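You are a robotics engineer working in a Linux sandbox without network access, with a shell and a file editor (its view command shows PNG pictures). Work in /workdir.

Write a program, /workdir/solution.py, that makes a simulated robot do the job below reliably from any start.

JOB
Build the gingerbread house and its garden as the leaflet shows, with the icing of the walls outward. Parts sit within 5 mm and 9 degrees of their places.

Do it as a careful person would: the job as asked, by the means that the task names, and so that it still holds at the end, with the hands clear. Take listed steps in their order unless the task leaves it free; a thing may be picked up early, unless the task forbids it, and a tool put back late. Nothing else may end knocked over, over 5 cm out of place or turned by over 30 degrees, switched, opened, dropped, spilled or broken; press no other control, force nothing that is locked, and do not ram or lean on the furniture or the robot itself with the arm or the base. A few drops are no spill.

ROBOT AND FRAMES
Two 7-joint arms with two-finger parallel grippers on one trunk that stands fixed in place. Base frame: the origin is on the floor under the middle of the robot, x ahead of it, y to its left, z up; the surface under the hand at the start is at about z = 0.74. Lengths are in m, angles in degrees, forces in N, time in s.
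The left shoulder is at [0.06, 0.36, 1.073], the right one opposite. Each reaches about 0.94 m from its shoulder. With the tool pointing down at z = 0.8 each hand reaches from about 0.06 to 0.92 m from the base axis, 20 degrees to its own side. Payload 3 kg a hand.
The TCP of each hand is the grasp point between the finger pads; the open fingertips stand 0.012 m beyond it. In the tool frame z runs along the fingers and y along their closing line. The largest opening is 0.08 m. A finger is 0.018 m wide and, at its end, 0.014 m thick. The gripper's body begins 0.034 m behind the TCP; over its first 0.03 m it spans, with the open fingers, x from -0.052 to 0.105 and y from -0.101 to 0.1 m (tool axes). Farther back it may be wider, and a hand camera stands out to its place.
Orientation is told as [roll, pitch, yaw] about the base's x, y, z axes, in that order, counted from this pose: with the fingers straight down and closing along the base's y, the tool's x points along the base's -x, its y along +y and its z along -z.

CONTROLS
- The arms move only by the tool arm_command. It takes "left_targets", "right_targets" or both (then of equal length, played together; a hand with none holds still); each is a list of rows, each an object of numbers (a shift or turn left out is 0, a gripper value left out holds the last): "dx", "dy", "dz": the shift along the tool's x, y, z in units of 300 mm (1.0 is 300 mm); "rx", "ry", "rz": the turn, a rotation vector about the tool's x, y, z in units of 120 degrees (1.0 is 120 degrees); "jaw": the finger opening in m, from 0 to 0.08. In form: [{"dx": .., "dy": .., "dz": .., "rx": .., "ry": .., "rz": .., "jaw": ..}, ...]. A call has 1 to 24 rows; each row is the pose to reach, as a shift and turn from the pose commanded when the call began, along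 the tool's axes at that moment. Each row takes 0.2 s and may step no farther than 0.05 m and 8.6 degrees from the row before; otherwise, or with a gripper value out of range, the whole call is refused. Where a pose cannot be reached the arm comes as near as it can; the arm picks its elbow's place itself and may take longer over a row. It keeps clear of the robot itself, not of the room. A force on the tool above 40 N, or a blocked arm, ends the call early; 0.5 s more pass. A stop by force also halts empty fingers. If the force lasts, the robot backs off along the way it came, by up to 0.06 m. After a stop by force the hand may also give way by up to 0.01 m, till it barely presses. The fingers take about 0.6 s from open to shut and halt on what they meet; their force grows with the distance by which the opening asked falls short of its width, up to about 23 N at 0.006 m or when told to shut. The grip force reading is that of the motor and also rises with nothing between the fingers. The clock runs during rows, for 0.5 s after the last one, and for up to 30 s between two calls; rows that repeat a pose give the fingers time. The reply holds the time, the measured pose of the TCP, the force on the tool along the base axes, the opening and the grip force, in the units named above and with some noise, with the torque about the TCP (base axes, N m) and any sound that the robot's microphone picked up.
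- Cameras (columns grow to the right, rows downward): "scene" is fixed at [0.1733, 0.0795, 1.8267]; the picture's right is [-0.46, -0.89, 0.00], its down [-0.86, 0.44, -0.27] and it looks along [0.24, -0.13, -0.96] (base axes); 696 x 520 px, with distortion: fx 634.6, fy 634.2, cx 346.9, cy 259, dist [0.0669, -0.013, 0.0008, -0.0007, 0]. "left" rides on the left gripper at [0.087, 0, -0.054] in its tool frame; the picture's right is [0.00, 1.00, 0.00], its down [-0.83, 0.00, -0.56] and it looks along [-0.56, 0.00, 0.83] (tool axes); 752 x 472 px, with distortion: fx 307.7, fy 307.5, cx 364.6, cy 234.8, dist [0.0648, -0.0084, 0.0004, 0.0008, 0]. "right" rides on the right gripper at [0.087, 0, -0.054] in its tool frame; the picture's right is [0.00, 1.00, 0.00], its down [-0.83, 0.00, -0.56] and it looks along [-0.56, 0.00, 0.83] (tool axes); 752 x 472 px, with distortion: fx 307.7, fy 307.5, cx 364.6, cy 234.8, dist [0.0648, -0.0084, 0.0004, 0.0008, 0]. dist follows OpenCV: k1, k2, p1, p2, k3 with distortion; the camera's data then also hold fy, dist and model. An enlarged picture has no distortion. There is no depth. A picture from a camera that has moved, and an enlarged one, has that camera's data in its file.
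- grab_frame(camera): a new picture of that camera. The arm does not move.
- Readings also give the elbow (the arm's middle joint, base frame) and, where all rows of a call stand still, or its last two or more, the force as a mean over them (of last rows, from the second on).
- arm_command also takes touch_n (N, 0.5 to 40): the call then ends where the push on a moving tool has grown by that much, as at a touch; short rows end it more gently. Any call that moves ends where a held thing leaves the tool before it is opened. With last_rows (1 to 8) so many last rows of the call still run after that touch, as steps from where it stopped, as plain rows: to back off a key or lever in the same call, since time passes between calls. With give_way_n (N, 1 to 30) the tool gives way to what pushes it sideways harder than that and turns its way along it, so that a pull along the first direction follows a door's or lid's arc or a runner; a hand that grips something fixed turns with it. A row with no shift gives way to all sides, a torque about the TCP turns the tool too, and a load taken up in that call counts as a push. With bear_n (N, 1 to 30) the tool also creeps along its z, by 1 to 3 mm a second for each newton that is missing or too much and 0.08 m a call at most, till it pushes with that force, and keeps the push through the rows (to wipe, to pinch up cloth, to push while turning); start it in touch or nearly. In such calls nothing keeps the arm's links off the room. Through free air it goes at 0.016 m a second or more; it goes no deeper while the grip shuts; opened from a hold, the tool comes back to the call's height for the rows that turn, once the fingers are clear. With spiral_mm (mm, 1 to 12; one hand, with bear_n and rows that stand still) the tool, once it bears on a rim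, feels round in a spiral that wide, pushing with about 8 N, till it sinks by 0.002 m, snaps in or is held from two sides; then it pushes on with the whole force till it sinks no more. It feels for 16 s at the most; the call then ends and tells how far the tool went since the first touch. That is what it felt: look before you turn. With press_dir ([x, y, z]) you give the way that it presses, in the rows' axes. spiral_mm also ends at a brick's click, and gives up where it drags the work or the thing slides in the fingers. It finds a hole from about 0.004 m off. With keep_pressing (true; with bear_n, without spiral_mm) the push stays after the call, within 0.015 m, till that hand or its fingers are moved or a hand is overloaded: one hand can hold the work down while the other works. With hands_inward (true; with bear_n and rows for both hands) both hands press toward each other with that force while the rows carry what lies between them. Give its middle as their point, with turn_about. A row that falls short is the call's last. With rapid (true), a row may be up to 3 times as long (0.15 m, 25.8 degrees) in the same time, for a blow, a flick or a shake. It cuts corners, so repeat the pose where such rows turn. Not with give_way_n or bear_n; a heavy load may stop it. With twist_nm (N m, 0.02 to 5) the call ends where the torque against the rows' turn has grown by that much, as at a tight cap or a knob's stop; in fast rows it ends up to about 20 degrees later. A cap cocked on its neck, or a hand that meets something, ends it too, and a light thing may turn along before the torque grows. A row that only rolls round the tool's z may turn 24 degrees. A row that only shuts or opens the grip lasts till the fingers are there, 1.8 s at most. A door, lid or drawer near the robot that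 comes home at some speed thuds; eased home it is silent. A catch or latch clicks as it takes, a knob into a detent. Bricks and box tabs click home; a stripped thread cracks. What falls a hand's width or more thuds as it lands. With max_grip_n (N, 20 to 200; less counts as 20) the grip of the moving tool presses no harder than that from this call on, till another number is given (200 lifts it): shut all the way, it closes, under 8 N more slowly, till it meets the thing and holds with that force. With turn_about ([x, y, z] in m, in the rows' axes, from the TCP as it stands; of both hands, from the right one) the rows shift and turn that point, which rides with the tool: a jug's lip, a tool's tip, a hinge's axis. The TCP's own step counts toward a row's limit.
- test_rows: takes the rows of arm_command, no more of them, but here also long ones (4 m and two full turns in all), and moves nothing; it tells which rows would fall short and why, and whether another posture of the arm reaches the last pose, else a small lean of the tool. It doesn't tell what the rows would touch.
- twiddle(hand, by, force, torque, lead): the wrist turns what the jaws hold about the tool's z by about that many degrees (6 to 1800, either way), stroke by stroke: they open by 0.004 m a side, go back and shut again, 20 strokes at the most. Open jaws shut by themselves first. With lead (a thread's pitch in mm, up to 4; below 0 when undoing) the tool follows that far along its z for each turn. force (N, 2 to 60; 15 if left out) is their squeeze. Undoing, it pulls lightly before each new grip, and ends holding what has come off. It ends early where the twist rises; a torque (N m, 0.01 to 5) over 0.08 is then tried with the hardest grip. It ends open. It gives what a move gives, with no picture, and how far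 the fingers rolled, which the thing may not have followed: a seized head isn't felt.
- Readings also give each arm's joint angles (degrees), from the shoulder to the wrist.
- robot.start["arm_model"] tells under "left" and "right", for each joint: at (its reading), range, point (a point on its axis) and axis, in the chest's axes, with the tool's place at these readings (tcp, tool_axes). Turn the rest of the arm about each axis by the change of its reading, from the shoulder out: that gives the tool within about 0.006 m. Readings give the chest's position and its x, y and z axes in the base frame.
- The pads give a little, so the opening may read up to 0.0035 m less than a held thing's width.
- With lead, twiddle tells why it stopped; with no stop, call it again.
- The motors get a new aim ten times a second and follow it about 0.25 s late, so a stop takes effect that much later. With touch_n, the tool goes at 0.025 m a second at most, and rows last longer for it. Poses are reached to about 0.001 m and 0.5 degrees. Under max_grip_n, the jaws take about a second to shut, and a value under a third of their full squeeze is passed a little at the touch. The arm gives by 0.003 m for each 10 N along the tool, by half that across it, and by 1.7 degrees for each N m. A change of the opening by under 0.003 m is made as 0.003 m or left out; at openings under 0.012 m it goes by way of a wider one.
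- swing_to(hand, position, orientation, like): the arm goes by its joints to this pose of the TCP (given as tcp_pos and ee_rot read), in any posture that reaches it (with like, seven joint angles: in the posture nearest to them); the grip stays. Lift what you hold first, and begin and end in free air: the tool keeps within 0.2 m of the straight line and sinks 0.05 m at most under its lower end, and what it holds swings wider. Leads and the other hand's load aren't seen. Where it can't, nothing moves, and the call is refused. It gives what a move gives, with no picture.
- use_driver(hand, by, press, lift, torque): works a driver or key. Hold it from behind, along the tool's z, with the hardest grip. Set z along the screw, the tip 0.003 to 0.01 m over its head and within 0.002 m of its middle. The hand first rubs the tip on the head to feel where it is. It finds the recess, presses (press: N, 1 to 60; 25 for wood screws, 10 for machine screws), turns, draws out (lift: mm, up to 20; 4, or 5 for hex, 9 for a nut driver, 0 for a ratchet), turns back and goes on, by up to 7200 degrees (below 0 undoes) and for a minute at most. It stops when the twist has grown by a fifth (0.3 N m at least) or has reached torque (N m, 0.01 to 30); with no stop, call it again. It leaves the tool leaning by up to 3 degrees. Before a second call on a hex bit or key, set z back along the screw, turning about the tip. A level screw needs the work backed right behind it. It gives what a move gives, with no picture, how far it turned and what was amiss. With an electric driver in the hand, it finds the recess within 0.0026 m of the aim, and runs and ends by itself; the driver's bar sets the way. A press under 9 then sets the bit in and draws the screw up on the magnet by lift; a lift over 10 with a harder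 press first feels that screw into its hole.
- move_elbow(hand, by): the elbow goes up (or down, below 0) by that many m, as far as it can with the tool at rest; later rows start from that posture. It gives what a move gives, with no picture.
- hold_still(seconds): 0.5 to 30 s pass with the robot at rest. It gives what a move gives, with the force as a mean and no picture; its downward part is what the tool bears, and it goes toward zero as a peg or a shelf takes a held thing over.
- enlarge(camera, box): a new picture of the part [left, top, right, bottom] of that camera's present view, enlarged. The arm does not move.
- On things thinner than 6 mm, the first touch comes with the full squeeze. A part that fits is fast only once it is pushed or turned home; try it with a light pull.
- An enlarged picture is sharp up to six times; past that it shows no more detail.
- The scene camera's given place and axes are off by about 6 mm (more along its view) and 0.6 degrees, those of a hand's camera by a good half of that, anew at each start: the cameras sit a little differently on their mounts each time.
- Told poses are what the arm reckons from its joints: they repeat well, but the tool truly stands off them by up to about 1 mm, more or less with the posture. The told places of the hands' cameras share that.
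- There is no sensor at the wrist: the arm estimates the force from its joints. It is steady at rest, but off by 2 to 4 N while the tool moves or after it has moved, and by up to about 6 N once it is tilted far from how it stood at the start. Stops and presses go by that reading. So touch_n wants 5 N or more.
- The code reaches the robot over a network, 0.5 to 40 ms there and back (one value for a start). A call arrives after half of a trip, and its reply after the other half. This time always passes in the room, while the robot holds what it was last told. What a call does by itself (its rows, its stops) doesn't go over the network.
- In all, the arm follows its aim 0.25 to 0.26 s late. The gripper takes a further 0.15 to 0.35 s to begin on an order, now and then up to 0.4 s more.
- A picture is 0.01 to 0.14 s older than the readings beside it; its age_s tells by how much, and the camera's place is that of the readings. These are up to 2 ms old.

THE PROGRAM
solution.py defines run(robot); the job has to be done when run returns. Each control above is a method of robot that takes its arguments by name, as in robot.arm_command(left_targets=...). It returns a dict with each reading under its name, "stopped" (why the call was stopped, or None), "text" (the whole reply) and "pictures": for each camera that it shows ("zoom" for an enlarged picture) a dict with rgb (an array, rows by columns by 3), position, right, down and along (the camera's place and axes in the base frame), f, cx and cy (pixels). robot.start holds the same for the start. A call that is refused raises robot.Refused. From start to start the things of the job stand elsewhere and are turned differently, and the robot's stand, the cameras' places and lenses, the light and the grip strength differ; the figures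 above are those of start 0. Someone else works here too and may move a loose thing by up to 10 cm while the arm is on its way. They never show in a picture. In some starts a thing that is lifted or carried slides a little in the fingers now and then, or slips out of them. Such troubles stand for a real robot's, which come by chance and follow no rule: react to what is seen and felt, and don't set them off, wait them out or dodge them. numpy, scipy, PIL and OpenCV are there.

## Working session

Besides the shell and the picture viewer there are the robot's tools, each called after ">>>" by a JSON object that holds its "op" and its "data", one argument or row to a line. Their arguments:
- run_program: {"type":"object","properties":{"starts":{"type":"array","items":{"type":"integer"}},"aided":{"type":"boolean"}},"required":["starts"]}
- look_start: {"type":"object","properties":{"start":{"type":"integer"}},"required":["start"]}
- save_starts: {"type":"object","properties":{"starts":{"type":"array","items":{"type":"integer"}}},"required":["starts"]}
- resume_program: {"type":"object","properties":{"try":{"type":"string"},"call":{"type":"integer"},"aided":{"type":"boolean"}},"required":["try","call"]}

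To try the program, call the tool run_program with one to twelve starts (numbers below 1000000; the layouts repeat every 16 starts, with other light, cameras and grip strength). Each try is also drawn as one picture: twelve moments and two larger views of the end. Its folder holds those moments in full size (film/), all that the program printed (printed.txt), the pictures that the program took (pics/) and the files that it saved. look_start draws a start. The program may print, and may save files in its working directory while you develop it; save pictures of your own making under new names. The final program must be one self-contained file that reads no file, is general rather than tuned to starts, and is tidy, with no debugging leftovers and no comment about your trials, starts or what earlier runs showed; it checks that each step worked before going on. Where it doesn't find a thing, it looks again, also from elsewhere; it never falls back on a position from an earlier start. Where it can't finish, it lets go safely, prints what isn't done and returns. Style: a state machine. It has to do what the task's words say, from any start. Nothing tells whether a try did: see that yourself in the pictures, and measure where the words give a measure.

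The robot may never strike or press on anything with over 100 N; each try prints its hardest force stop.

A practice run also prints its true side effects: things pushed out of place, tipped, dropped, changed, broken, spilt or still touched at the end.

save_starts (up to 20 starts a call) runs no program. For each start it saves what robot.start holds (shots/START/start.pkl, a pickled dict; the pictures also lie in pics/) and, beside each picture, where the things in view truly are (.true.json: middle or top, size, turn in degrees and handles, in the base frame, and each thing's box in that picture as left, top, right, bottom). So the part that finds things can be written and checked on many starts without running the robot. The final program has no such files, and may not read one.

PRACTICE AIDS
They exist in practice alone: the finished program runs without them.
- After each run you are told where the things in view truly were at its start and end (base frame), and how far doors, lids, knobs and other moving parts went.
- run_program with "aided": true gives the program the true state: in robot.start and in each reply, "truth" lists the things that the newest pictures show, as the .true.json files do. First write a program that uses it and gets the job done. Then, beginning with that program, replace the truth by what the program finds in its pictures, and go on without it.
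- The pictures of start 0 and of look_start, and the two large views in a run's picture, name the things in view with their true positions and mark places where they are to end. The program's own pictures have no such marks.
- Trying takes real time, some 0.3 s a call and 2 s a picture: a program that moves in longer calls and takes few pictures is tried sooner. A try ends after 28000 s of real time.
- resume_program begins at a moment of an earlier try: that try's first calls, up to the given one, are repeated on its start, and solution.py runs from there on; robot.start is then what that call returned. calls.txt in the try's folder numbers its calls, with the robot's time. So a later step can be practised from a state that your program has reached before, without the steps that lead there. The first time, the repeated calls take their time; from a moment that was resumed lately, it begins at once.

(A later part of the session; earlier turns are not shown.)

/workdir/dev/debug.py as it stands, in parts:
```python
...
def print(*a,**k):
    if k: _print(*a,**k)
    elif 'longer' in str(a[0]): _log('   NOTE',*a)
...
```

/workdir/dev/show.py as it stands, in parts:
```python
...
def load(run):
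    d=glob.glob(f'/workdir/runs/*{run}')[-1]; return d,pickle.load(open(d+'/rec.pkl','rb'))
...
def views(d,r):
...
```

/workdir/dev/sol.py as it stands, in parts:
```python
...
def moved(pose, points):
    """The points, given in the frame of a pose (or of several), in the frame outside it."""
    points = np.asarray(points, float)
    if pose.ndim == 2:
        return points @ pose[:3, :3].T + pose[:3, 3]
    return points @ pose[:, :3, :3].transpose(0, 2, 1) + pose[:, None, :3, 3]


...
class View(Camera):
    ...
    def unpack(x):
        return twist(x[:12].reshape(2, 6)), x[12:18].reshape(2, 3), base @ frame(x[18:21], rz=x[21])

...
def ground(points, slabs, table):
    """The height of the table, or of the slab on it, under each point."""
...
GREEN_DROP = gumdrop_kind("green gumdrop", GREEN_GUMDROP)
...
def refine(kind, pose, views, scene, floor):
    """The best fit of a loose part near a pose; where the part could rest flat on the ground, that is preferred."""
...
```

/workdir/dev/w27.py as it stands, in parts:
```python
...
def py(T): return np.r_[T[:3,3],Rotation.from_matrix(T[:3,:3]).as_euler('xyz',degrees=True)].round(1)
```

```bash
cd /workdir; cat dev/debug.py dev/w27.py dev/show.py dev/sum.py dev/ed.py dev/build.py
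```

```text
# ---- development only
import pickle, time, traceback, sys, warnings
warnings.filterwarnings('ignore',message='Gimbal')
_LOG=open('log.txt','w',buffering=1); _REC=[]; _VIEWS={}; _N=[0]; _JOB=[None]; _TRUTH=[[]]; _STATE=['']
_NAMES={id(v):k for k,v in list(globals().items()) if isinstance(v,Shape)}
np.set_printoptions(precision=1,suppress=True,linewidth=200)
def _py(T): return np.r_[T[:3,3],Rotation.from_matrix(T[:3,:3]).as_euler('xyz',degrees=True)]
def _log(*a): print(*a,file=_LOG)
def _idx(j): return -1 if j is None or j.step is None else [s is j.step for s in STEPS].index(True)
def _pack(bs): return [(_NAMES[id(b.shape)],b.pose.copy()) for b in bs]
_sq=Shape.squashed; _KEEP=[]
def _squashed(self,axis,ratio):
    n=_sq(self,axis,ratio); _NAMES[id(n)]=_NAMES[id(self)]; _KEEP.append(n); n.sq=(axis.copy(),ratio); return n
Shape.squashed=_squashed
_call=Rig.call
def _rcall(self,control,**kw):
    _N[0]+=1
    try: r=_call(self,control,**kw)
    except Setback as e:
        _N[0]-=1; _log('   REFUSED',_N[0],str(e)[:100],{k:np.round(v,3).tolist() if k!='hand' else v for k,v in kw.items() if 'targets' not in k},[a.joints.tolist() for a in self.arms]); raise
    if r.get('truth'): _TRUTH[0]=r['truth']
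    if r.get('stopped'): _log('   STOP',_N[0],control,r['stopped'][:200].replace('stopped in row','row'),[np.round(r[h+'_wrist_force'],1) for h in('left','right')])
    snd=[l for l in r.get('text','').split('\n') if 'sound' in l.lower() or 'heard' in l.lower()]
    if snd: _log('   SOUND',_N[0],snd)
    return r
Rig.call=_rcall
_look=Arm.look
def _alook(self,*a,**k):
    v=_look(self,*a,**k); v.n=_N[0]; v.arm=self; v.truth=_TRUTH[0]; return v
Arm.look=_alook
_fit=fit
def fit(body,views,scene,*a,**k):
    f=_fit(body,views,scene,*a,**k); who=sys._getframe(1).f_code.co_name
    if who=='refine': _RF.append(f); return f
    if who=='fit_either': who=sys._getframe(2).f_code.co_name
    if who=='<genexpr>': who='rival'
    if who!='fits' and not (who=='rival' and f.quality<.5): _note(who,body,views,scene,f)
    return f
def _note(who,body,views,scene,f):
    nm=_NAMES[id(body.shape)]; c=moved(f.pose,body.shape.centre)
    _REC.append(dict(who=who,step=_idx(_JOB[0]),state=_STATE[0],name=nm,sq=getattr(body.shape,'sq',None),start=body.pose.copy(),pose=f.pose,q=f.quality,scene=_pack(scene),
        views=[dict(n=v.n,pose=v.pose.copy(),focus=v.focus,middle=v.middle,lens=v.lens,hands=_pack(v.hands),gain=v.arm.gain) for v in views]))
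    P=moved(f.pose,body.shape.corners); mid=(P.min(0)+P.max(0))/2
    tr=[(np.array(t['centre'])*1000-mid,t.get('tilt')) for t in views[-1].truth if 'centre' in t and norm(np.array(t['centre'])*1000-mid)<9 and who!='anchor'][:1]
    _log(f'   #{len(_REC)-1} {who} {nm} v{[v.n for v in views]} q={f.quality:.2f}/{f.last:.2f} s{f.support:.0f} d={offset(body.pose,f.pose)}',*(['T',*tr[0]] if tr else []))
_refine=refine; _RF=[]
def refine(kind,pose,views,scene,floor):
    _RF.clear(); f=_refine(kind,pose,views,scene,floor); _note('refine',Body(kind.shape,pose),views,scene,f)
    _log('      at',_py(f.pose),'rivals',[(round(float(g.quality),2),round(float(angle(g.pose[:3,2],f.pose[:3,2])))) for g in sorted(_RF,key=lambda g:-g.quality) if angle(g.pose[:3,2],f.pose[:3,2])>30][:2]); return f
_face=World.face
def _wface(self,part,views):
    p=part.pose; _face(self,part,views)
    if part.pose is not p: _log('   NOTE FLIPPED',part.kind.name)
World.face=_wface
def _wrap(name):
    m=getattr(Job,name)
    def w(self):
        _JOB[0]=self; _STATE[0]=name; t=time.process_time(); n=_N[0]
        if name!='next': _log(f'{_idx(self)} {name.upper()} call {n} clock {self.world.rig.readings["clock"]:.0f}')
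        try: r=m(self)
        except Setback as e:
            _log('   SETBACK',e); raise
        finally:
            if time.process_time()-t>3: _log(f'   cpu {time.process_time()-t:.1f}')
        if name=='plan' and r is State.PICK:
            p=self.route; _log(f'   {self.part.kind.name} {p.arm.name} cost {p.cost:.1f} w {p.hold.width} hold {_py(p.hold.tool@DOWN)} gap {p.pick.gap} tool {_py(p.pick.tool@DOWN)}')
            if not p.target.step: _log(f'   NOTE detour({self.part.kind.name}{" in hole" if p.target.slab else ""})')
        if name=='pick' and r is State.CARRY: _log(f'   opening {self.arm.opening:.1f} squeeze {self.arm.squeeze:.0f} width {self.route.hold.width}')
        if name=='carry': _log(f'   cost {self.stance.cost:.1f} gap {self.stance.gap} drop {self.stance.drop} height {self.height} tool {_py(self.stance.tool@DOWN)}')
        if name=='verify': _log('   placed',np.round(difference(self.part.shape,self.part.pose,self.world.base.pose@self.step.goal),1),'short',round(self.short,1))
        if name=='measure': _log('   held',offset(inverse(self.route.hold.tool),self.arm.held))
        if name=='next' and _idx(self)>=_STOP: return State.PARK
        if r is State.PARK and name!='inspect' and self.step is not None and _SKIP and not (self.arm and self.arm.load):
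            _log('   NOTE SKIPPED'); _SKIPS.append(1); self.candidates()[0].step=self.step; self.inspections=9
            if len(_SKIPS)<3 and _idx(self)>5: return State.NEXT
        return r
    setattr(Job,name,w)
_STOP=99; _SKIP=True; _SKIPS=[]; Job.PATIENCE=7
for _s in State:
    if _s is not State.DONE: _wrap(_s.name.lower())
_print=print
def print(*a,**k):
    if k: _print(*a,**k)
    elif 'longer' in str(a[0]): _log('   NOTE',*a)
def run(robot):
    try: Job(robot).run()
    except Exception:
        _log(traceback.format_exc()); _print(traceback.format_exc()[-600:])
    finally:
        j=_JOB[0]; _log('END calls',_N[0],'cpu',round(time.process_time()))
        pickle.dump(dict(rec=_REC,parts=[(p.kind.name,p.pose,p.step is not None) for p in j.world.parts],slabs=_pack([s for s in j.world.slabs if s.pose is not None]),leaflets=_pack(j.world.leaflets),
            arms=[(a.mount,a.shift,a.gain) for a in j.world.arms],start=dict(robot.start),homes=[p.slab is not None for p in j.world.parts]),open('rec.pkl','wb'))
"""world as recorded at a fit: W(run, idx)"""
from show import *
from sim import Fake
def W(run,k):
    d,R=load(run); r=Fake(); r.start=R['start']; j=Job(r); w=j.world; rec=R['rec'][k]
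    w.leaflets=[Body(LEAFLET,p) for n,p in R['leaflets']]
    kinds={}
    for kd,_ in RACK_PARTS+BOARD_PARTS: kinds[[n for n,v in vars(sol).items() if v is kd.shape][0]]=kd
    L=rec['scene']+[(rec['name'],rec['pose'])]
    for n,p in L:
        if n in('BASE','RACK','BOARD'): getattr(w,n.lower()).pose=p
    for n,p in L:
        if n in kinds:
            q=Part(kinds[n],None,p); q.slab=w.holder(q); w.parts.append(q)
            for s in STEPS:
                if s.kind.shape is q.shape and difference(q.shape,p,w.base.pose@s.goal)[0]<5: q.step=s; q.slab=w.base
    for a,(m,s,g) in zip(w.arms,R['arms']): a.mount,a.shift,a.gain=m,s,g
    return j,d,R
def first(run,name,n=0):
    d,R=load(run); return [k for k,r in enumerate(R['rec']) if r['name']==name][n]
def py(T): return np.r_[T[:3,3],Rotation.from_matrix(T[:3,:3]).as_euler('xyz',degrees=True)].round(1)
"""show.py RUN idx idx ... : overlays of recorded fits -> pics/a.png ; 'f' prefix = full picture"""
from off import *
import glob,sol
def load(run):
    d=glob.glob(f'/workdir/runs/*{run}')[-1]; return d,pickle.load(open(d+'/rec.pkl','rb'))
def unpack(L): return [Body(getattr(sol,n),p) for n,p in L]
def views(d,r):
    out=[]
    for v in r['views']:
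        calls=[l.split() for l in open(d+'/calls.txt') if l[0].isdigit()]
        k=[int(l[0]) for l in calls if l[3] in('grab_frame','enlarge')].index(v['n'])
        f=sorted((g for g in glob.glob(d+'/pics/*.png') if '/000_' not in g),key=lambda g:int(os.path.basename(g).split('_')[0]))[k]
        p=dict(rgb=cv2.imread(f)[...,::-1],f=v['focus'][0],fy=v['focus'][1],cx=v['middle'][0]+.5,cy=v['middle'][1]+.5,dist=v['lens'])
        out.append(View(p,v['pose'],unpack(v['hands']),v['gain'])); out[-1].n=v['n']
    return out
if __name__=='__main__':
    ims=[];full=False
    for a in sys.argv[1:]:
        if 'start' in a: d,R=load(a); continue
        full=a[0]=='f'; k=int(a.lstrip('f')); r=R['rec'][k]; sh=getattr(sol,r['name']); b=Body(sh.squashed(*r['sq']) if r.get('sq') else sh,r['pose']); sc=unpack(r['scene'])
        for v in views(d,r):
            im=draw(v,[b]+sc,[b]+sc) if full else draw(v,[b],sc,crop=b,size=380)
            ims.append(label(im,f"#{k} {r['who']} {r['name']} v{v.n} q{r['q']:.2f}"))
    grid(ims,2 if full else min(4,len(ims)))
"""sum.py RUNGLOB : one line per step, with what went wrong"""
import sys,glob,re
verbose='-v' in sys.argv
for d in sorted(glob.glob('/workdir/runs/'+sys.argv[1]+'*')):
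    print('==',d.split('/')[-1]); line='';cur=None;bad=False;state=''
    def flush():
        if line and (bad or verbose): print(line)
    for l in open(d+'/log.txt'):
        l=l.rstrip(); m=re.match(r'(-?\d+) ([A-Z_]+) call (\d+)',l)
        if m:
            state=m[2]
            if m[1]!=cur: flush(); cur=m[1]; line=f'{cur}@{m[3]}:'; bad=False
            if state in('SEARCH','LET_GO','DRAG','MEASURE'): line+=f' {state}@{m[3]}'; bad=bad or state!='MEASURE' or cur not in('11','12','13')
        elif l.startswith('END') or l.startswith('Traceback') or not l.startswith(' '): flush(); line=''; print(l)
        elif 'SETBACK' in l: line+=f' [{state[:4]}: {l.strip()[8:110].replace("the part ","")}]'; bad=True
        elif 'REFUSED' in l: line+=f' REF{l.split()[1]}'; bad=True
        elif 'SOUND' in l: line+=' '+l.strip()[:90]; bad=True
        elif 'STOP' in l: line+=f' stop({state[:2]}{l.split()[1]}{"" if "as much as was asked" in l else " "+" ".join(l.split()[2:])[:90]})'; bad=bad or state!='SEAT' or "as much as was asked" not in l
        elif m:=re.search(r'(left|right) cost ([\d.]+) w ([\d.]+)',l): line+=f' {m[1][0]}{m[2]}'; bad=bad or float(m[2])>9
        elif m:=re.search(r'cost ([\d.]+) gap ([\d.]+) drop ([\d.]+) height ([\d.]+)',l): line+=f' c{m[1]}/g{m[2]}/d{m[3]}'*verbose
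        elif m:=re.search(r'#(\d+) (approach|refine|fit_part) .* q=([\d.]+)',l):
            if float(m[3])<0.5: line+=f' #{m[1]}{m[2][:4]}={m[3]}'; bad=bad or cur!='-1'
        elif 'placed' in l: line+=' '+re.sub(r'\s+',' ',l[9:]).replace(' short ','s')
        elif l.startswith('   held'): line+=re.sub(r'\s+',' ',l[8:])
        elif 'cpu' in l and float(l.split()[-1])>25 and cur!='-1': line+=' cpu'+l.split()[-1]; bad=True
        elif 'NOTE' in l: line+=' '+l.strip()[5:]; bad=True
    flush()
import glob
def path(f): return f if f.startswith('/') else glob.glob('/workdir/dev/src/'+f+'*')[0]
def sub(f,a,b):
    f=path(f); s=open(f).read(); assert s.count(a)==1,(f,s.count(a),a[:80]); open(f,'w').write(s.replace(a,b))
def between(f,a,z,b):
    """replace from the start of a up to the start of z (or the end if z is None)"""
    f=path(f); s=open(f).read(); assert s.count(a)==1,(f,s.count(a),a); i=s.index(a); j=len(s) if z is None else s.index(z,i+1); open(f,'w').write(s[:i]+b+s[j:])
"""build.py [dev|final] [extra.py ...] -> /workdir/solution.py (dev appends debug.py); always writes dev/sol.py (for offline use)"""
import sys,glob,os
here=os.path.dirname(os.path.abspath(__file__))
text=''.join(open(f).read() for f in sorted(glob.glob(here+'/src/*.py')))
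open(here+'/sol.py','w').write(text)
mode=sys.argv[1] if len(sys.argv)>1 else None
if mode=='dev': text+='\n\n'+open(here+'/debug.py').read()
for f in sys.argv[2:]: text+='\n\n'+open(f).read()
if mode: open(here+'/../solution.py','w').write(text)
```

```bash
cd /workdir; ls runs/029_start83 runs/029_start91; grep -n "" runs/029_start91/log.txt | tail -45 | cut -c1-220
```

```text
runs/029_start83:
calls.txt
film
film.png
log.txt
pics
printed.txt
rec.pkl
solution.py

runs/029_start91:
calls.txt
film
film.png
log.txt
pics
printed.txt
rec.pkl
solution.py
841:   #463 rival FENCE v[811] q=0.95/0.95 s102 d=[-6.9  0.1  1.4  0.1 10.6  0. ]
842:   #464 rival FENCE v[811] q=0.96/0.96 s103 d=[-3.8  0.1 -0.4  0.1  3.7 -0. ]
843:   #465 rival FENCE v[811] q=0.99/0.99 s82 d=[  6.4   0.   -0.5   0.1 -14.1  -0.2]
844:   #466 rival FENCE v[811] q=0.90/0.90 s92 d=[  7.5   0.2   2.2   0.3 -12.   -0. ]
845:18 RELEASE call 811 clock 1576
846:18 VERIFY call 814 clock 1581
847:   #467 follow BASE v[816] q=0.93/0.93 s75 d=[-0.1 -0.3 -0.6  0.   0.   0.3]
848:   #468 anchor BASE v[816] q=0.92/0.92 s71 d=[-0.1 -0.3 -0.7  0.  -0.   0.1]
849:   #469 judge FENCE v[816] q=0.87/0.87 s137 d=[0.1 0.2 0.2 0.6 0.1 0.2]
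850:   #470 judge FENCE v[816] q=0.90/0.90 s137 d=[0.  0.3 0.6 0.8 3.5 0.3]
851:   placed [0.2 0.6] short 0.6
852:19 CHOOSE call 816 clock 1582
853:19 PLAN call 816 clock 1582
854:   fence right cost 4.6 w 8 hold [  0.   0.  32.   0.  15. 180.] gap 7 tool [435.  278.  789.5  -1.6  14.7  89.4]
855:19 PICK call 816 clock 1582
856:   #471 approach FENCE v[824] q=1.00/1.00 s147 d=[-0.6  0.2 -0.   0.3  0.   0.2]
857:   opening 6.5 squeeze 26 width 8
858:19 CARRY call 828 clock 1605
859:   cost 2.0 gap 4 drop 5 height 26 tool [ 659.  -149.3  791.8   -0.    15.   -89.1]
860:19 ALIGN call 831 clock 1615
861:   #472 follow BASE v[833] q=0.85/0.85 s34 d=[ 0.2 -0.1 -0.7  0.  -0.  -0.5]
862:   #473 anchor BASE v[833] q=0.94/0.94 s37 d=[ 0.8 -0.3 -0.2 -0.   0.  -0. ]
863:   #474 has_turned FENCE v[833] q=0.97/0.97 s74 d=[-0.3 -0.1 -0.4 -0.   0.1  0.1]
864:   #475 rival FENCE v[833] q=0.72/0.72 s59 d=[  5.9   0.3   1.8   0.6 -10.9  -0.2]
865:   #476 rival FENCE v[833] q=0.98/0.98 s90 d=[  8.4   0.4  -0.4   0.9 -13.    0.3]
866:   #477 rival FENCE v[833] q=0.94/0.94 s87 d=[-9.   0.3  1.1  0.2 13.9 -0.3]
867:   #478 rival FENCE v[833] q=0.80/0.80 s64 d=[-14.    0.4   3.2   0.3  20.2  -0.3]
868:19 SEAT call 833 clock 1616
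869:   STOP 835 arm_command row 10 (right hand): the force on the tool changed by as much as was asked; the commanded pose now lies on the row's line, as far along as the tool got [array([ 0.7, -1.6,  0.8]), array([0.9, 
870:   #479 follow BASE v[838] q=0.75/0.88 s55 d=[ 1.5 -0.8  0.6 -0.   0.   0.1]
871:   #480 anchor BASE v[838] q=0.76/0.88 s55 d=[ 1.5 -0.8  0.6 -0.   0.   0. ]
872:   #481 has_turned FENCE v[838] q=0.82/0.82 s72 d=[-0.3  0.1 -0.3  0.1  0.1 -0.5]
873:   #482 rival FENCE v[838] q=0.60/0.60 s48 d=[ 5.1  0.3  0.2  0.2 -8.2 -0.9]
874:   #483 rival FENCE v[838] q=0.83/0.83 s79 d=[  8.4   0.2  -0.4   0.5 -13.   -0.5]
875:   #484 rival FENCE v[838] q=0.84/0.84 s88 d=[-8.6  0.1  1.6  0.2 13.7 -0.2]
876:19 RELEASE call 838 clock 1623
877:19 VERIFY call 841 clock 1627
878:   #485 follow BASE v[843] q=0.90/0.90 s57 d=[-0.4 -0.2 -0.8  0.  -0.  -0.3]
879:   #486 anchor BASE v[843] q=0.93/0.93 s58 d=[ 0.6 -0.6  0.  -0.  -0.   0. ]
880:   #487 judge FENCE v[843] q=0.88/0.88 s133 d=[-0.6  0.8 -0.1 -0.8  0.  -0.1]
881:   #488 judge FENCE v[843] q=0.83/0.83 s93 d=[-2.6  0.9 -2.7 -1.1  1.   0.5]
882:   placed [1.  0.8] short -0.5
883:-1 INSPECT call 843 clock 1628
884:-1 PARK call 843 clock 1628
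885:END calls 845 cpu 430
```

```bash
cd /workdir; python dev/sum.py 029_start91 | cut -c1-900; python dev/sum.py 029_start83 | cut -c1-900; grep -n "^15 \|^16 " runs/029_start91/log.txt | head -60 | cut -c1-60 | paste - - - 
```

```text
== 029_start91
11@354: r4.2 detour(lollipop) r5.6 MEASURE@402[-0.1 0.8 -0.1 -1. -0.2 -1.8]  [1.2 2.4]s0.5
15@569: r3.5 detour(green gumdrop) r11.5 detour(green gumdrop) [PLAN: no grip would bring to its place] cpu25.8 [PLAN: no grip would bring to its place] [PLAN: no grip would bring to its place] cpu25.8 [PLAN: no grip would bring to its place] cpu25.6 [PLAN: no grip would bring to its place] [PLAN: no grip would bring to its place] [PLAN: no grip would bring to its place] SKIPPED
16@702: r7.8 detour(green gumdrop) stop(SE726) r2.9  [0.2 0.1]s0.2
END calls 845 cpu 430
== 029_start83
10@329: l2.3 stop(CA340 swing_to stopped (left hand): the held thing left the tool; the commanded pose is now the ) [CARR: the left arm was stopped: stopped (left hand): the held thing left the tool; the commanded pose is now] SEARCH@343 #235fit_=0.00 #236fit_=0.00 #237fit_=0.02 l6.4 MEASURE@385[-0.4 -0. -0.8 0.4 0.4 1.2]  [1.5 1.1]s0.0
11@416: cpu28.2 l5.0 detour(lollipop) r5.8 #288appr=0.30 r8.4 #290appr=0.29 r6.6 detour(lollipop in hole) stop(CA498 arm_command row 8 (right hand): the held thing left the tool; the commanded pose is now th) SOUND 498 ['heard: thud'] [CARR: the right hand was held up] SEARCH@501 #300fit_=0.00 #301fit_=0.00 r3.5 detour(lollipop) r6.3 MEASURE@557[ 0.1 -0.4 -0. -0.2 0.3 0.2]  [1.7 3.2]s0.5
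13@645: r2.8 MEASURE@667 stop(ME676 swing_to stopped (right hand): the held thing left the tool; the commanded pose is now the) [MEAS: the left arm was stopped: stopped (right hand): the held thing left the tool; the commanded pose is no] SEARCH@679 #417fit_=0.00 #418fit_=0.22 #419fit_=0.11 [SHOV: no grip would do] SEARCH@718 #433fit_=0.00 #434fit_=0.01 #435fit_=0.11 #437refi=0.42 SEARCH@749 #446fit_=0.00 #447fit_=0.00 #448fit_=0.39 [SHOV: no grip would do] [SHOV: no grip would do] [SHOV: no grip would do] [SHOV: no grip would do] SKIPPED
14@796: cpu182.6 r12.1  [0.5 0. ]s-0.1
15@828: cpu133.0 r1.7 detour(green gumdrop) cpu149.3 r11.6 stop(SE875) [SEAT: the right hand was held up] MEASURE@879[ 6.1 1.2 0.3 1.4 -18.1 -1.1] stop(SE895) [SEAT: the right hand was held up] MEASURE@899[ 10.7 0.5 -7. 0.3 -22.5 -1. ] [VERI: does not sit in its place] r13.4 detour(green gumdrop) [CARR: no free way for the right arm] [CARR: no free way for the right arm] [CARR: no free way for the right arm] MEASURE@958[ 1.3 0.2 -0.1 -0.1 -8.3 -0.1] [ALIG: the right hand was held up] [CARR: cannot be set down with this grip] [CARR: cannot be set down with this grip] [CARR: cannot be set down with this grip] LET_GO@973 stop(LE974) [LET_: the right hand was held up] [PARK: no free way for the right arm]
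END calls 978 cpu 856
639:15 CHOOSE call 569 clock 978	640:15 STUDY call 569 clock 978	643:15 PLAN call 578 clock 996
647:15 PICK call 578 clock 996	650:15 CARRY call 588 clock 1031	652:15 ALIGN call 592 clock 1039
655:15 SEAT call 594 clock 1040	656:15 RELEASE call 596 clock 1043	657:15 CHOOSE call 599 clock 1047
658:15 STUDY call 599 clock 1047	661:15 PLAN call 606 clock 1060	665:15 PICK call 606 clock 1060
668:15 CARRY call 615 clock 1085	670:15 ALIGN call 619 clock 1095	672:15 SEAT call 621 clock 1096
673:15 RELEASE call 623 clock 1098	674:15 CHOOSE call 626 clock 1102	676:15 STUDY call 626 clock 1102
679:15 PLAN call 633 clock 1120	682:15 RECOVER call 633 clock 1120	683:15 CHOOSE call 636 clock 1151
684:15 STUDY call 636 clock 1151	687:15 PLAN call 644 clock 1164	690:15 RECOVER call 644 clock 1164
691:15 CHOOSE call 647 clock 1191	692:15 STUDY call 647 clock 1191	695:15 PLAN call 655 clock 1204
698:15 RECOVER call 655 clock 1204	699:15 CHOOSE call 658 clock 1234	700:15 STUDY call 658 clock 1234
703:15 PLAN call 666 clock 1248	706:15 RECOVER call 666 clock 1248	707:15 CHOOSE call 669 clock 1278
708:15 STUDY call 669 clock 1278	711:15 PLAN call 677 clock 1292	714:15 RECOVER call 677 clock 1292
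715:15 CHOOSE call 680 clock 1320	716:15 STUDY call 680 clock 1320	719:15 PLAN call 688 clock 1333
722:15 RECOVER call 688 clock 1333	723:15 CHOOSE call 691 clock 1359	724:15 STUDY call 691 clock 1359
727:15 PLAN call 699 clock 1372	730:15 RECOVER call 699 clock 1372	731:15 CHOOSE call 702 clock 1395
733:16 CHOOSE call 702 clock 1395	734:16 STUDY call 702 clock 1395	737:16 PLAN call 710 clock 1408
741:16 PICK call 710 clock 1408	744:16 CARRY call 718 clock 1424	746:16 ALIGN call 722 clock 1433
752:16 SEAT call 724 clock 1434	754:16 RELEASE call 727 clock 1438	755:16 CHOOSE call 730 clock 1443
756:16 STUDY call 730 clock 1443	759:16 PLAN call 737 clock 1453	761:16 PICK call 737 clock 1453
764:16 CARRY call 745 clock 1468	766:16 ALIGN call 748 clock 1475	773:16 SEAT call 750 clock 1476
```

View /workdir/runs/029_start91/film.png

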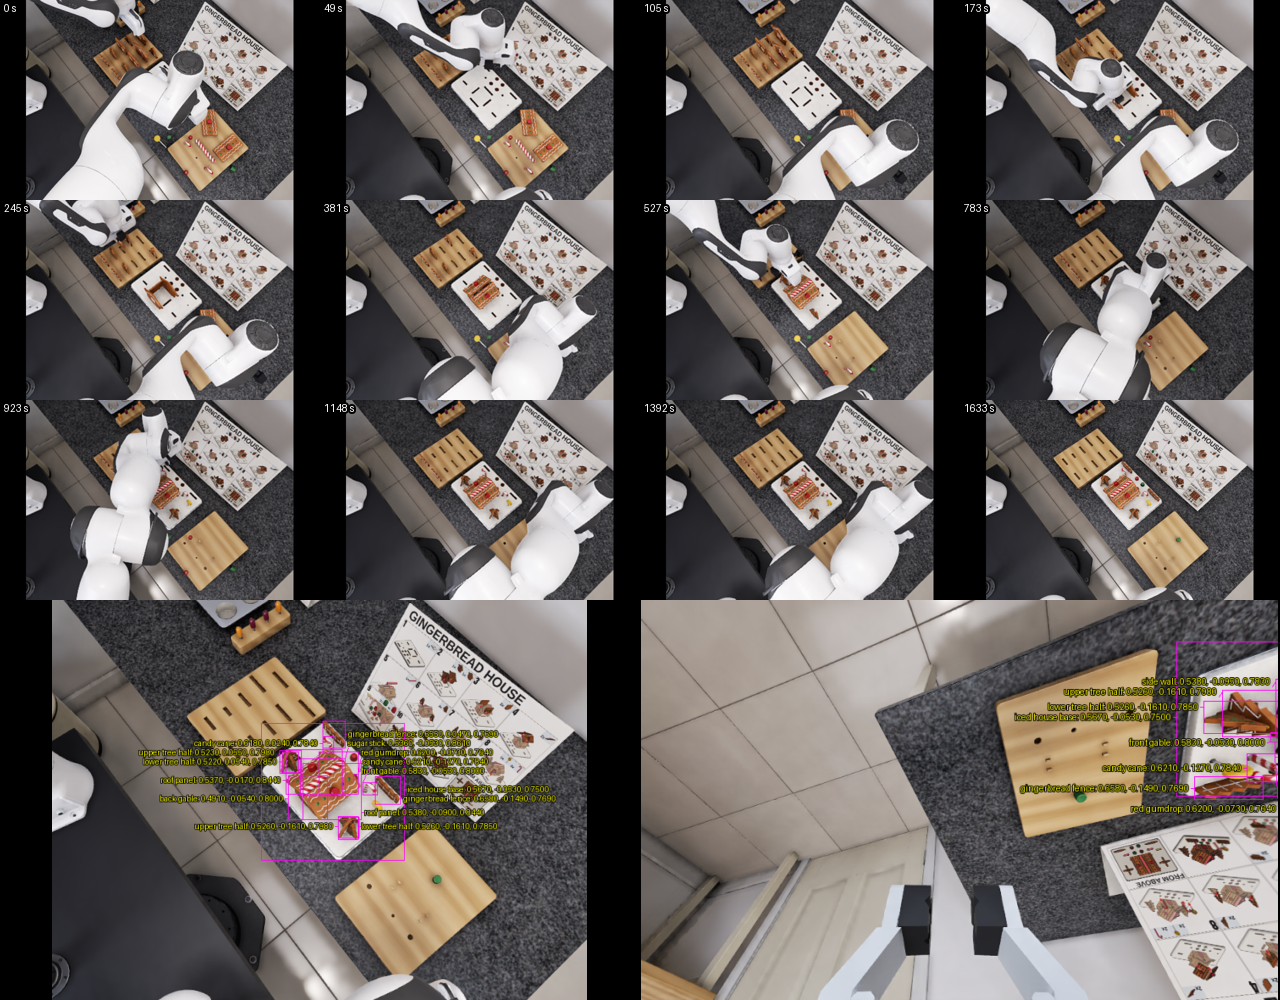

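```bash
cd /workdir; sed -n 610,682p runs/029_start91/log.txt | grep -v "rival\|follow\|anchor" | cut -c1-200; cat dev/sim.py | head -60
```

```text
   placed [1.8 2.9] short 0.0
14 CHOOSE call 536 clock 911
   cpu 8.6
14 STUDY call 536 clock 911
   #382 refine RED_GUMDROP v[541, 545] q=0.94/0.89 s52 d=[ -0.2   0.5   0.2   0.    0.  -63.6]
14 PLAN call 545 clock 935
   cpu 4.0
   red gumdrop right cost 6.7 w 17.5 hold [ 4.  0. 21.  0. 36.  0.] gap 7 tool [ 513.4 -287.   779.     0.1   36.    57.8]
14 PICK call 545 clock 935
   #383 approach RED_GUMDROP v[550] q=0.95/0.95 s19 d=[0.3 0.  0.  0.  0.  0. ]
   opening 15.8 squeeze 9 width 17.5
14 CARRY call 554 clock 955
   cost 4.1 gap 7 drop 2 height 18 tool [623.5 -73.  774.8   0.   36.    0.9]
14 ALIGN call 558 clock 967
   #386 has_turned RED_GUMDROP v[560] q=0.00/0.00 s0 d=[ 0.  0. -0. -0. -0.  0.]
14 SEAT call 560 clock 968
   #389 has_turned RED_GUMDROP v[564] q=0.00/0.00 s0 d=[-0. -0.  0. -0. -0.  0.]
14 RELEASE call 564 clock 972
14 VERIFY call 567 clock 977
   #392 judge RED_GUMDROP v[569] q=0.83/0.83 s8 d=[ 0.3 -0.1  0.2  0.   0.  -0. ]
   #393 judge RED_GUMDROP v[569] q=0.84/0.84 s8 d=[0.2 0.4 0.5 2.  0.1 0. ]
   placed [0.3 0. ] short -0.1
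15 CHOOSE call 569 clock 978
15 STUDY call 569 clock 978
   #394 refine GREEN_GUMDROP v[574, 578] q=0.90/0.81 s49 d=[   0.9   -2.3   19.7  -11.5 -179.4    0.1]
15 PLAN call 578 clock 996
   cpu 15.7
   green gumdrop right cost 3.5 w 17.5 hold [  4.   0.   2. 180. -25.  -0.] gap 7 tool [ 441.8 -224.8  757.9    0.1   25.1   50.4]
   NOTE detour(green gumdrop)
15 PICK call 578 clock 996
   #395 approach GREEN_GUMDROP v[584] q=1.00/1.00 s30 d=[-0.  -0.2 -0.4  0.2  0.1 -0. ]
   opening 16.5 squeeze 9 width 17.5
15 CARRY call 588 clock 1031
   cost 1.1 gap 7 drop 0.8 height 12 tool [ 602.9 -377.9  777.2   -0.   -25.   133.4]
15 ALIGN call 592 clock 1039
   #396 has_turned GREEN_GUMDROP v[594] q=0.34/0.34 s8 d=[ 0.   0.2  0.  -0.   0.  -0. ]
15 SEAT call 594 clock 1040
15 RELEASE call 596 clock 1043
15 CHOOSE call 599 clock 1047
15 STUDY call 599 clock 1047
   #398 refine GREEN_GUMDROP v[602, 606] q=0.66/0.65 s45 d=[  -4.4   -2.2    8.9    0.8 -138.2    2.2]
15 PLAN call 606 clock 1060
   cpu 7.4
   green gumdrop right cost 11.5 w 17.5 hold [  7.5   0.   15.   -0.  -42.  180. ] gap 7 tool [ 611.5 -390.9  773.4   -0.    49.8  -48.4]
   NOTE detour(green gumdrop)
15 PICK call 606 clock 1060
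   #399 approach GREEN_GUMDROP v[611] q=0.66/0.66 s21 d=[-0.   0.6 -0.6 -0.   0.  -0. ]
   opening 16.3 squeeze 9 width 17.5
15 CARRY call 615 clock 1085
   cost 4.1 gap 7 drop 4 height 12 tool [ 607.6 -377.5  772.8    0.   -42.   163.4]
15 ALIGN call 619 clock 1095
   #400 has_turned GREEN_GUMDROP v[621] q=0.00/0.00 s0 d=[ 0.  -0.   0.2 -0.   0.1  0. ]
15 SEAT call 621 clock 1096
15 RELEASE call 623 clock 1098
15 CHOOSE call 626 clock 1102
   cpu 6.3
15 STUDY call 626 clock 1102
   #401 refine GREEN_GUMDROP v[629, 633] q=0.96/1.00 s54 d=[  -0.3   -1.7   19.9   26.1 -177.9    0.1]
15 PLAN call 633 clock 1120
   SETBACK no grip would bring the part to its place
   cpu 25.8
15 RECOVER call 633 clock 1120
"""offline worlds from the survey-only runs 021/022"""
from off import *
import glob,sol
class Fake:
    class Refused(Exception): pass
def world(lay):
    d=glob.glob(f'/workdir/runs/02[12]_start{32+lay}')[0]; R=pickle.load(open(d+'/rec.pkl','rb'))
    r=Fake(); r.start=R['start']; j=Job(r); w=j.world
    for s,(n,p) in zip(w.slabs,R['slabs']): s.pose=p
    w.leaflets=[Body(LEAFLET,p) for n,p in R['leaflets']]
    kinds={k.name:k for k,_ in RACK_PARTS+BOARD_PARTS}
    for i,((n,p,_),h) in enumerate(zip(R['parts'],R['homes'])):
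        w.parts.append(Part(kinds[n],(w.rack if i<10 else w.board) if h else None,p))
    if os.path.exists('/workdir/dev/refined.pkl'):
        for i,p in pickle.load(open('/workdir/dev/refined.pkl','rb'))[lay].items(): w.parts[i].pose=p
    return j
def topview(w,size=1.0,x=(250,800),y=(-650,250)):
    im=np.zeros((int((x[1]-x[0])*size),int((y[1]-y[0])*size),3),np.uint8)+40
    col={GINGER:(30,80,160),WOOD:(120,170,210),RED:(0,0,255),GREEN:(0,200,0),YELLOW:(0,230,255),WHITE:(230,230,230),STRIPED:(200,120,255),0:(60,60,60),DARK:(0,0,0)}
    P=[(moved(b.pose,c),k) for b in w.leaflets+w.scene() for c,k in zip(b.shape.pieces,b.shape.colours)]
    for c,k in sorted(P,key=lambda e:e[0][:,2].max()):
        cv2.fillConvexPoly(im,cv2.convexHull(np.int32(np.c_[y[1]-c[:,1],x[1]-c[:,0]]*size)),col[k])
    return im
if __name__=='__main__':
    ims=[]
    for lay in range(16):
        w=world(lay).world; ims.append(label(topview(w,.5,(250,800),(-620,180)),str(lay)))
        print(lay,[p.kind.name for p in w.parts if p.pose is None],[f'{p.kind.name[:3]}:{p.centre[2]-740:.0f}/{angle(p.pose[:3,2],UP):.0f}' for p in w.parts[14:] if p.pose is not None])
    grid(ims,4)
```

```bash
cd /workdir/dev; python build.py; python show.py 029_start91 394 398 401; grep -A1 "#394 \|#398 \|#401 \|#402 \|#403 " ../runs/029_start91/log.txt | cut -c1-200; grep -n "refine GREEN\|fit_part GREEN" ../runs/029_start91/log.txt | head -8 | cut -c1-150
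```

```text
   #394 refine GREEN_GUMDROP v[574, 578] q=0.90/0.81 s49 d=[   0.9   -2.3   19.7  -11.5 -179.4    0.1]
      at [ 439.2 -227.8  759.9 -180.    -0.2 -174.7] rivals [(0.78, 175), (0.67, 180)]
--
   #398 refine GREEN_GUMDROP v[602, 606] q=0.66/0.65 s45 d=[  -4.4   -2.2    8.9    0.8 -138.2    2.2]
      at [ 601.3 -379.6  766.3  179.6   88.2  131.2] rivals [(0.33, 88), (0.33, 97)]
--
   #401 refine GREEN_GUMDROP v[629, 633] q=0.96/1.00 s54 d=[  -0.3   -1.7   19.9   26.1 -177.9    0.1]
      at [ 599.6 -376.9  777.7 -180.    -0.2 -179.9] rivals [(0.81, 177), (0.81, 180)]
--
   #402 refine GREEN_GUMDROP v[640, 644] q=0.97/1.00 s55 d=[ -0.3   0.3  -0.   -0.   -0.  -25.2]
      at [ 599.9 -376.6  777.8  179.9   -0.1 -154.7] rivals [(0.82, 180), (0.66, 88)]
--
   #403 refine GREEN_GUMDROP v[651, 655] q=0.96/1.00 s55 d=[0.4 0.  0.  0.  0.  9. ]
      at [ 599.5 -376.7  777.7  179.9   -0.1 -163.6] rivals [(0.79, 180), (0.67, 88)]
54:   #46 refine GREEN_GUMDROP v[54, 58, 61] q=0.75/0.58 s78 d=[  0.   10.8  -8.7  10.1 -61.3 145.2]
56:   #47 refine GREEN_GUMDROP v[54, 58, 61] q=0.88/1.00 s87 d=[ -0.4   0.4   0.1   0.3   0.1 129.4]
641:   #394 refine GREEN_GUMDROP v[574, 578] q=0.90/0.81 s49 d=[   0.9   -2.3   19.7  -11.5 -179.4    0.1]
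659:   #398 refine GREEN_GUMDROP v[602, 606] q=0.66/0.65 s45 d=[  -4.4   -2.2    8.9    0.8 -138.2    2.2]
677:   #401 refine GREEN_GUMDROP v[629, 633] q=0.96/1.00 s54 d=[  -0.3   -1.7   19.9   26.1 -177.9    0.1]
685:   #402 refine GREEN_GUMDROP v[640, 644] q=0.97/1.00 s55 d=[ -0.3   0.3  -0.   -0.   -0.  -25.2]
693:   #403 refine GREEN_GUMDROP v[651, 655] q=0.96/1.00 s55 d=[0.4 0.  0.  0.  0.  9. ]
701:   #404 refine GREEN_GUMDROP v[662, 666] q=0.96/1.00 s54 d=[-0.1 -0.1 -0.   0.   0.  -0.5]
```

View /workdir/pics/a.png

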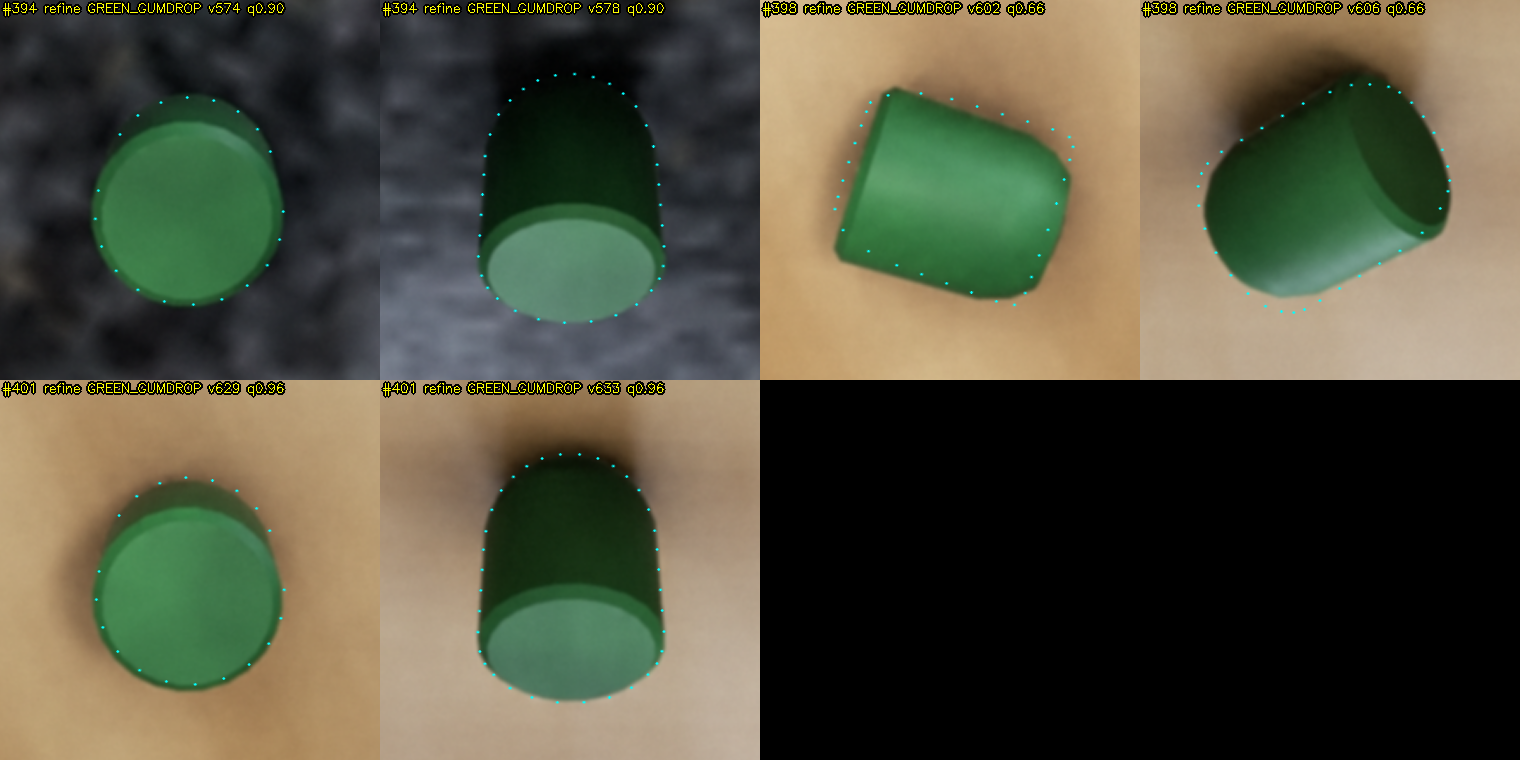

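```bash
cd /workdir/dev; cat > t33.py <<'E'
from w27 import *
d,R=load('029_start91'); r=R['rec'][398]; vs=views(d,r); sc=unpack(r['scene'])
slabs=sc[:3]; floor=lambda p: ground(p,slabs,740.)
L=[]; f0=sol.fit
def f(b,*a,**k):
    x=f0(b,*a,**k); print(py(b.pose),'->',py(x.pose),round(x.quality,2), moved(x.pose,b.shape.centre).round(1)); return x
sol.fit=f
x=sol.refine(GREEN_DROP,r['start'],vs,sc,floor)
E
python t33.py
```

```text
[ 605.7 -380.9  775.4  180.   -50.   133.4] -> [ 606.9 -384.7  768.9  146.2  -34.5  174.8] 0.16 [ 602.7 -378.8  762. ]
[ 608.5 -387.   766.8  180.    88.2  -55. ] -> [ 610.7 -389.9  766.3 -179.9   88.2  -48.2] 0.31 [ 604.  -382.4  766. ]
[ 602.7 -378.8  777.8  180.     0.   180. ] -> [ 604.6 -383.9  778.1  180.    -0.1  145.8] 0.33 [ 604.6 -383.9  768.1]
[ 601.  -388.6  766.8  180.    88.2 -100. ] -> [ 608.3 -387.   766.8  179.9   88.2  -65.2] 0.13 [ 604.1 -377.9  766.5]
[ 612.6 -380.5  766.8 -180.    88.2  -10. ] -> [ 610.5 -389.1  766.5 -179.8   88.2  -45. ] 0.29 [ 603.5 -382.   766.1]
[ 594.6 -384.5  766.8  180.    88.2 -145. ] -> [ 606.9 -388.7  766.4 -179.8   88.2  -79.2] 0.1 [ 605.  -378.9  766. ]
[ 610.9 -373.   766.8 -180.    88.2   35. ] -> [ 618.1 -379.4  766.5 -180.    88.2   16.9] 0.31 [ 608.5 -382.3  766.2]
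[ 592.9 -377.   766.8  180.    88.2  170. ] -> [ 596.5 -377.2  767.   180.    88.2  144.4] 0.2 [ 604.7 -383.   766.7]
[ 604.5 -368.9  766.8 -180.    88.2   80. ] -> [ 616.6 -376.1  766.7  179.9   88.2   34. ] 0.33 [ 608.4 -381.7  766.4]
[ 602.7 -378.8  757.8    0.     0.     0. ] -> [ 605.9 -383.3  758.5    0.1   -0.     5.9] 0.3 [ 605.9 -383.3  768.5]
[ 597.  -370.6  766.8 -180.    88.2  125. ] -> [ 601.3 -379.6  766.3  179.6   88.2  131.2] 0.66 [ 608. -387.  766.]
```

```bash
cd /workdir/dev; grep -n "^13 \|refine CANE\|   at \|SETBACK" ../runs/029_start83/log.txt | sed -n '/^[0-9]*:13 CHOOSE/,$p' | head -50 | cut -c1-170
```

```text
677:13 CHOOSE call 645 clock 1138
679:13 STUDY call 645 clock 1138
681:13 PLAN call 654 clock 1162
683:13 PICK call 654 clock 1162
686:13 CARRY call 662 clock 1177
688:13 ALIGN call 665 clock 1185
695:13 MEASURE call 667 clock 1186
699:   SETBACK the left arm was stopped: stopped (right hand): the held thing left the tool; the commanded pose is now the measured one
701:13 RECOVER call 676 clock 1200
702:13 CHOOSE call 679 clock 1204
703:13 SEARCH call 679 clock 1204
707:      at [ 301.7 -142.   740.    -0.    -0.    16.2] rivals [(0.94, 180), (0.8, 92)]
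709:      at [ 359.3 -330.2  758.1   -0.    -0.    23.4] rivals [(0.99, 180), (0.82, 92)]
711:      at [ 361.7 -187.5  740.     0.    -0.    20. ] rivals [(0.8, 180), (0.71, 92)]
715:   #420 refine CANE v[683, 687, 691] q=0.87/0.83 s76 d=[ 2.   0.3  5.5  0.1 -0.7  0.2]
716:      at [ 429.1  -16.6  810.5 -172.7    1.   -84.6] rivals []
718:13 CHOOSE call 691 clock 1224
720:13 STUDY call 691 clock 1224
721:   #421 refine CANE v[697, 702] q=0.61/0.45 s38 d=[ 2.9 -0.7 -1.  -1.9 -4.1 -0.7]
722:      at [ 430.   -19.4  811.5 -174.5    5.   -83.4] rivals []
723:13 PLAN call 702 clock 1257
725:13 SHOVE call 702 clock 1257
726:   SETBACK no grip would do
727:13 RECOVER call 702 clock 1257
728:13 CHOOSE call 705 clock 1268
730:13 STUDY call 705 clock 1268
731:   #422 refine CANE v[709, 712] q=0.53/0.28 s34 d=[ 11.2   1.4  -5.1   2.1 -13.3   0.5]
732:      at [ 429.5  -31.1  815.5 -172.3   18.3  -82.4] rivals []
736:13 SEARCH call 718 clock 1294
743:      at [ 302.  -142.5  740.1   -0.    -0.1   16.1] rivals [(0.97, 180), (0.74, 92)]
745:      at [ 361.8 -188.3  740.2    0.1    0.    27.7] rivals [(0.89, 180), (0.73, 92)]
749:   #436 refine CANE v[728, 732, 735] q=0.91/0.99 s121 d=[-0.1 -0.  -0.1  0.   0.3 -0.1]
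750:      at [ 438.2  -41.9  819.3 -179.    13.1   97.9] rivals []
752:13 CHOOSE call 735 clock 1316
754:13 STUDY call 735 clock 1316
755:   #437 refine CANE v[740, 743] q=0.42/0.35 s35 d=[-1.   0.3 -3.5  0.3  0.1  2.2]
756:      at [ 438.6  -42.   822.9 -179.2   13.1   95.6] rivals []
761:13 SEARCH call 749 clock 1351
764:      at [ 301.8 -142.   740.2   -0.     0.    17.2] rivals [(0.95, 180), (0.84, 92)]
766:      at [ 359.6 -330.1  757.9    0.    -0.1   20.9] rivals [(1.0, 180), (0.67, 92)]
768:      at [ 335.5 -394.6  758.1   -0.    -0.    18.2] rivals [(0.99, 180), (0.71, 92)]
770:      at [ 361.9 -187.4  739.8   -0.    -0.    26.1] rivals [(0.81, 180), (0.66, 92)]
774:   #449 refine CANE v[753, 756, 759] q=1.00/1.00 s107 d=[-0.9  0.5  1.7  0.4  1.1  9.1]
775:      at [440.8 -60.8 766.1 -99.8 -27.6  13.3] rivals []
777:13 CHOOSE call 759 clock 1365
779:13 STUDY call 759 clock 1365
780:   #450 refine CANE v[763, 766] q=0.89/0.89 s115 d=[-1.   1.6  0.7  8.1  3.4 28. ]
781:      at [440.7 -60.4 764.1 -90.1   0.    7.4] rivals []
782:13 PLAN call 766 clock 1391
784:13 SHOVE call 766 clock 1391
```

```bash
cd /workdir/dev; python show.py 029_start83 421 436 449 450
```

```text
(no output)
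```

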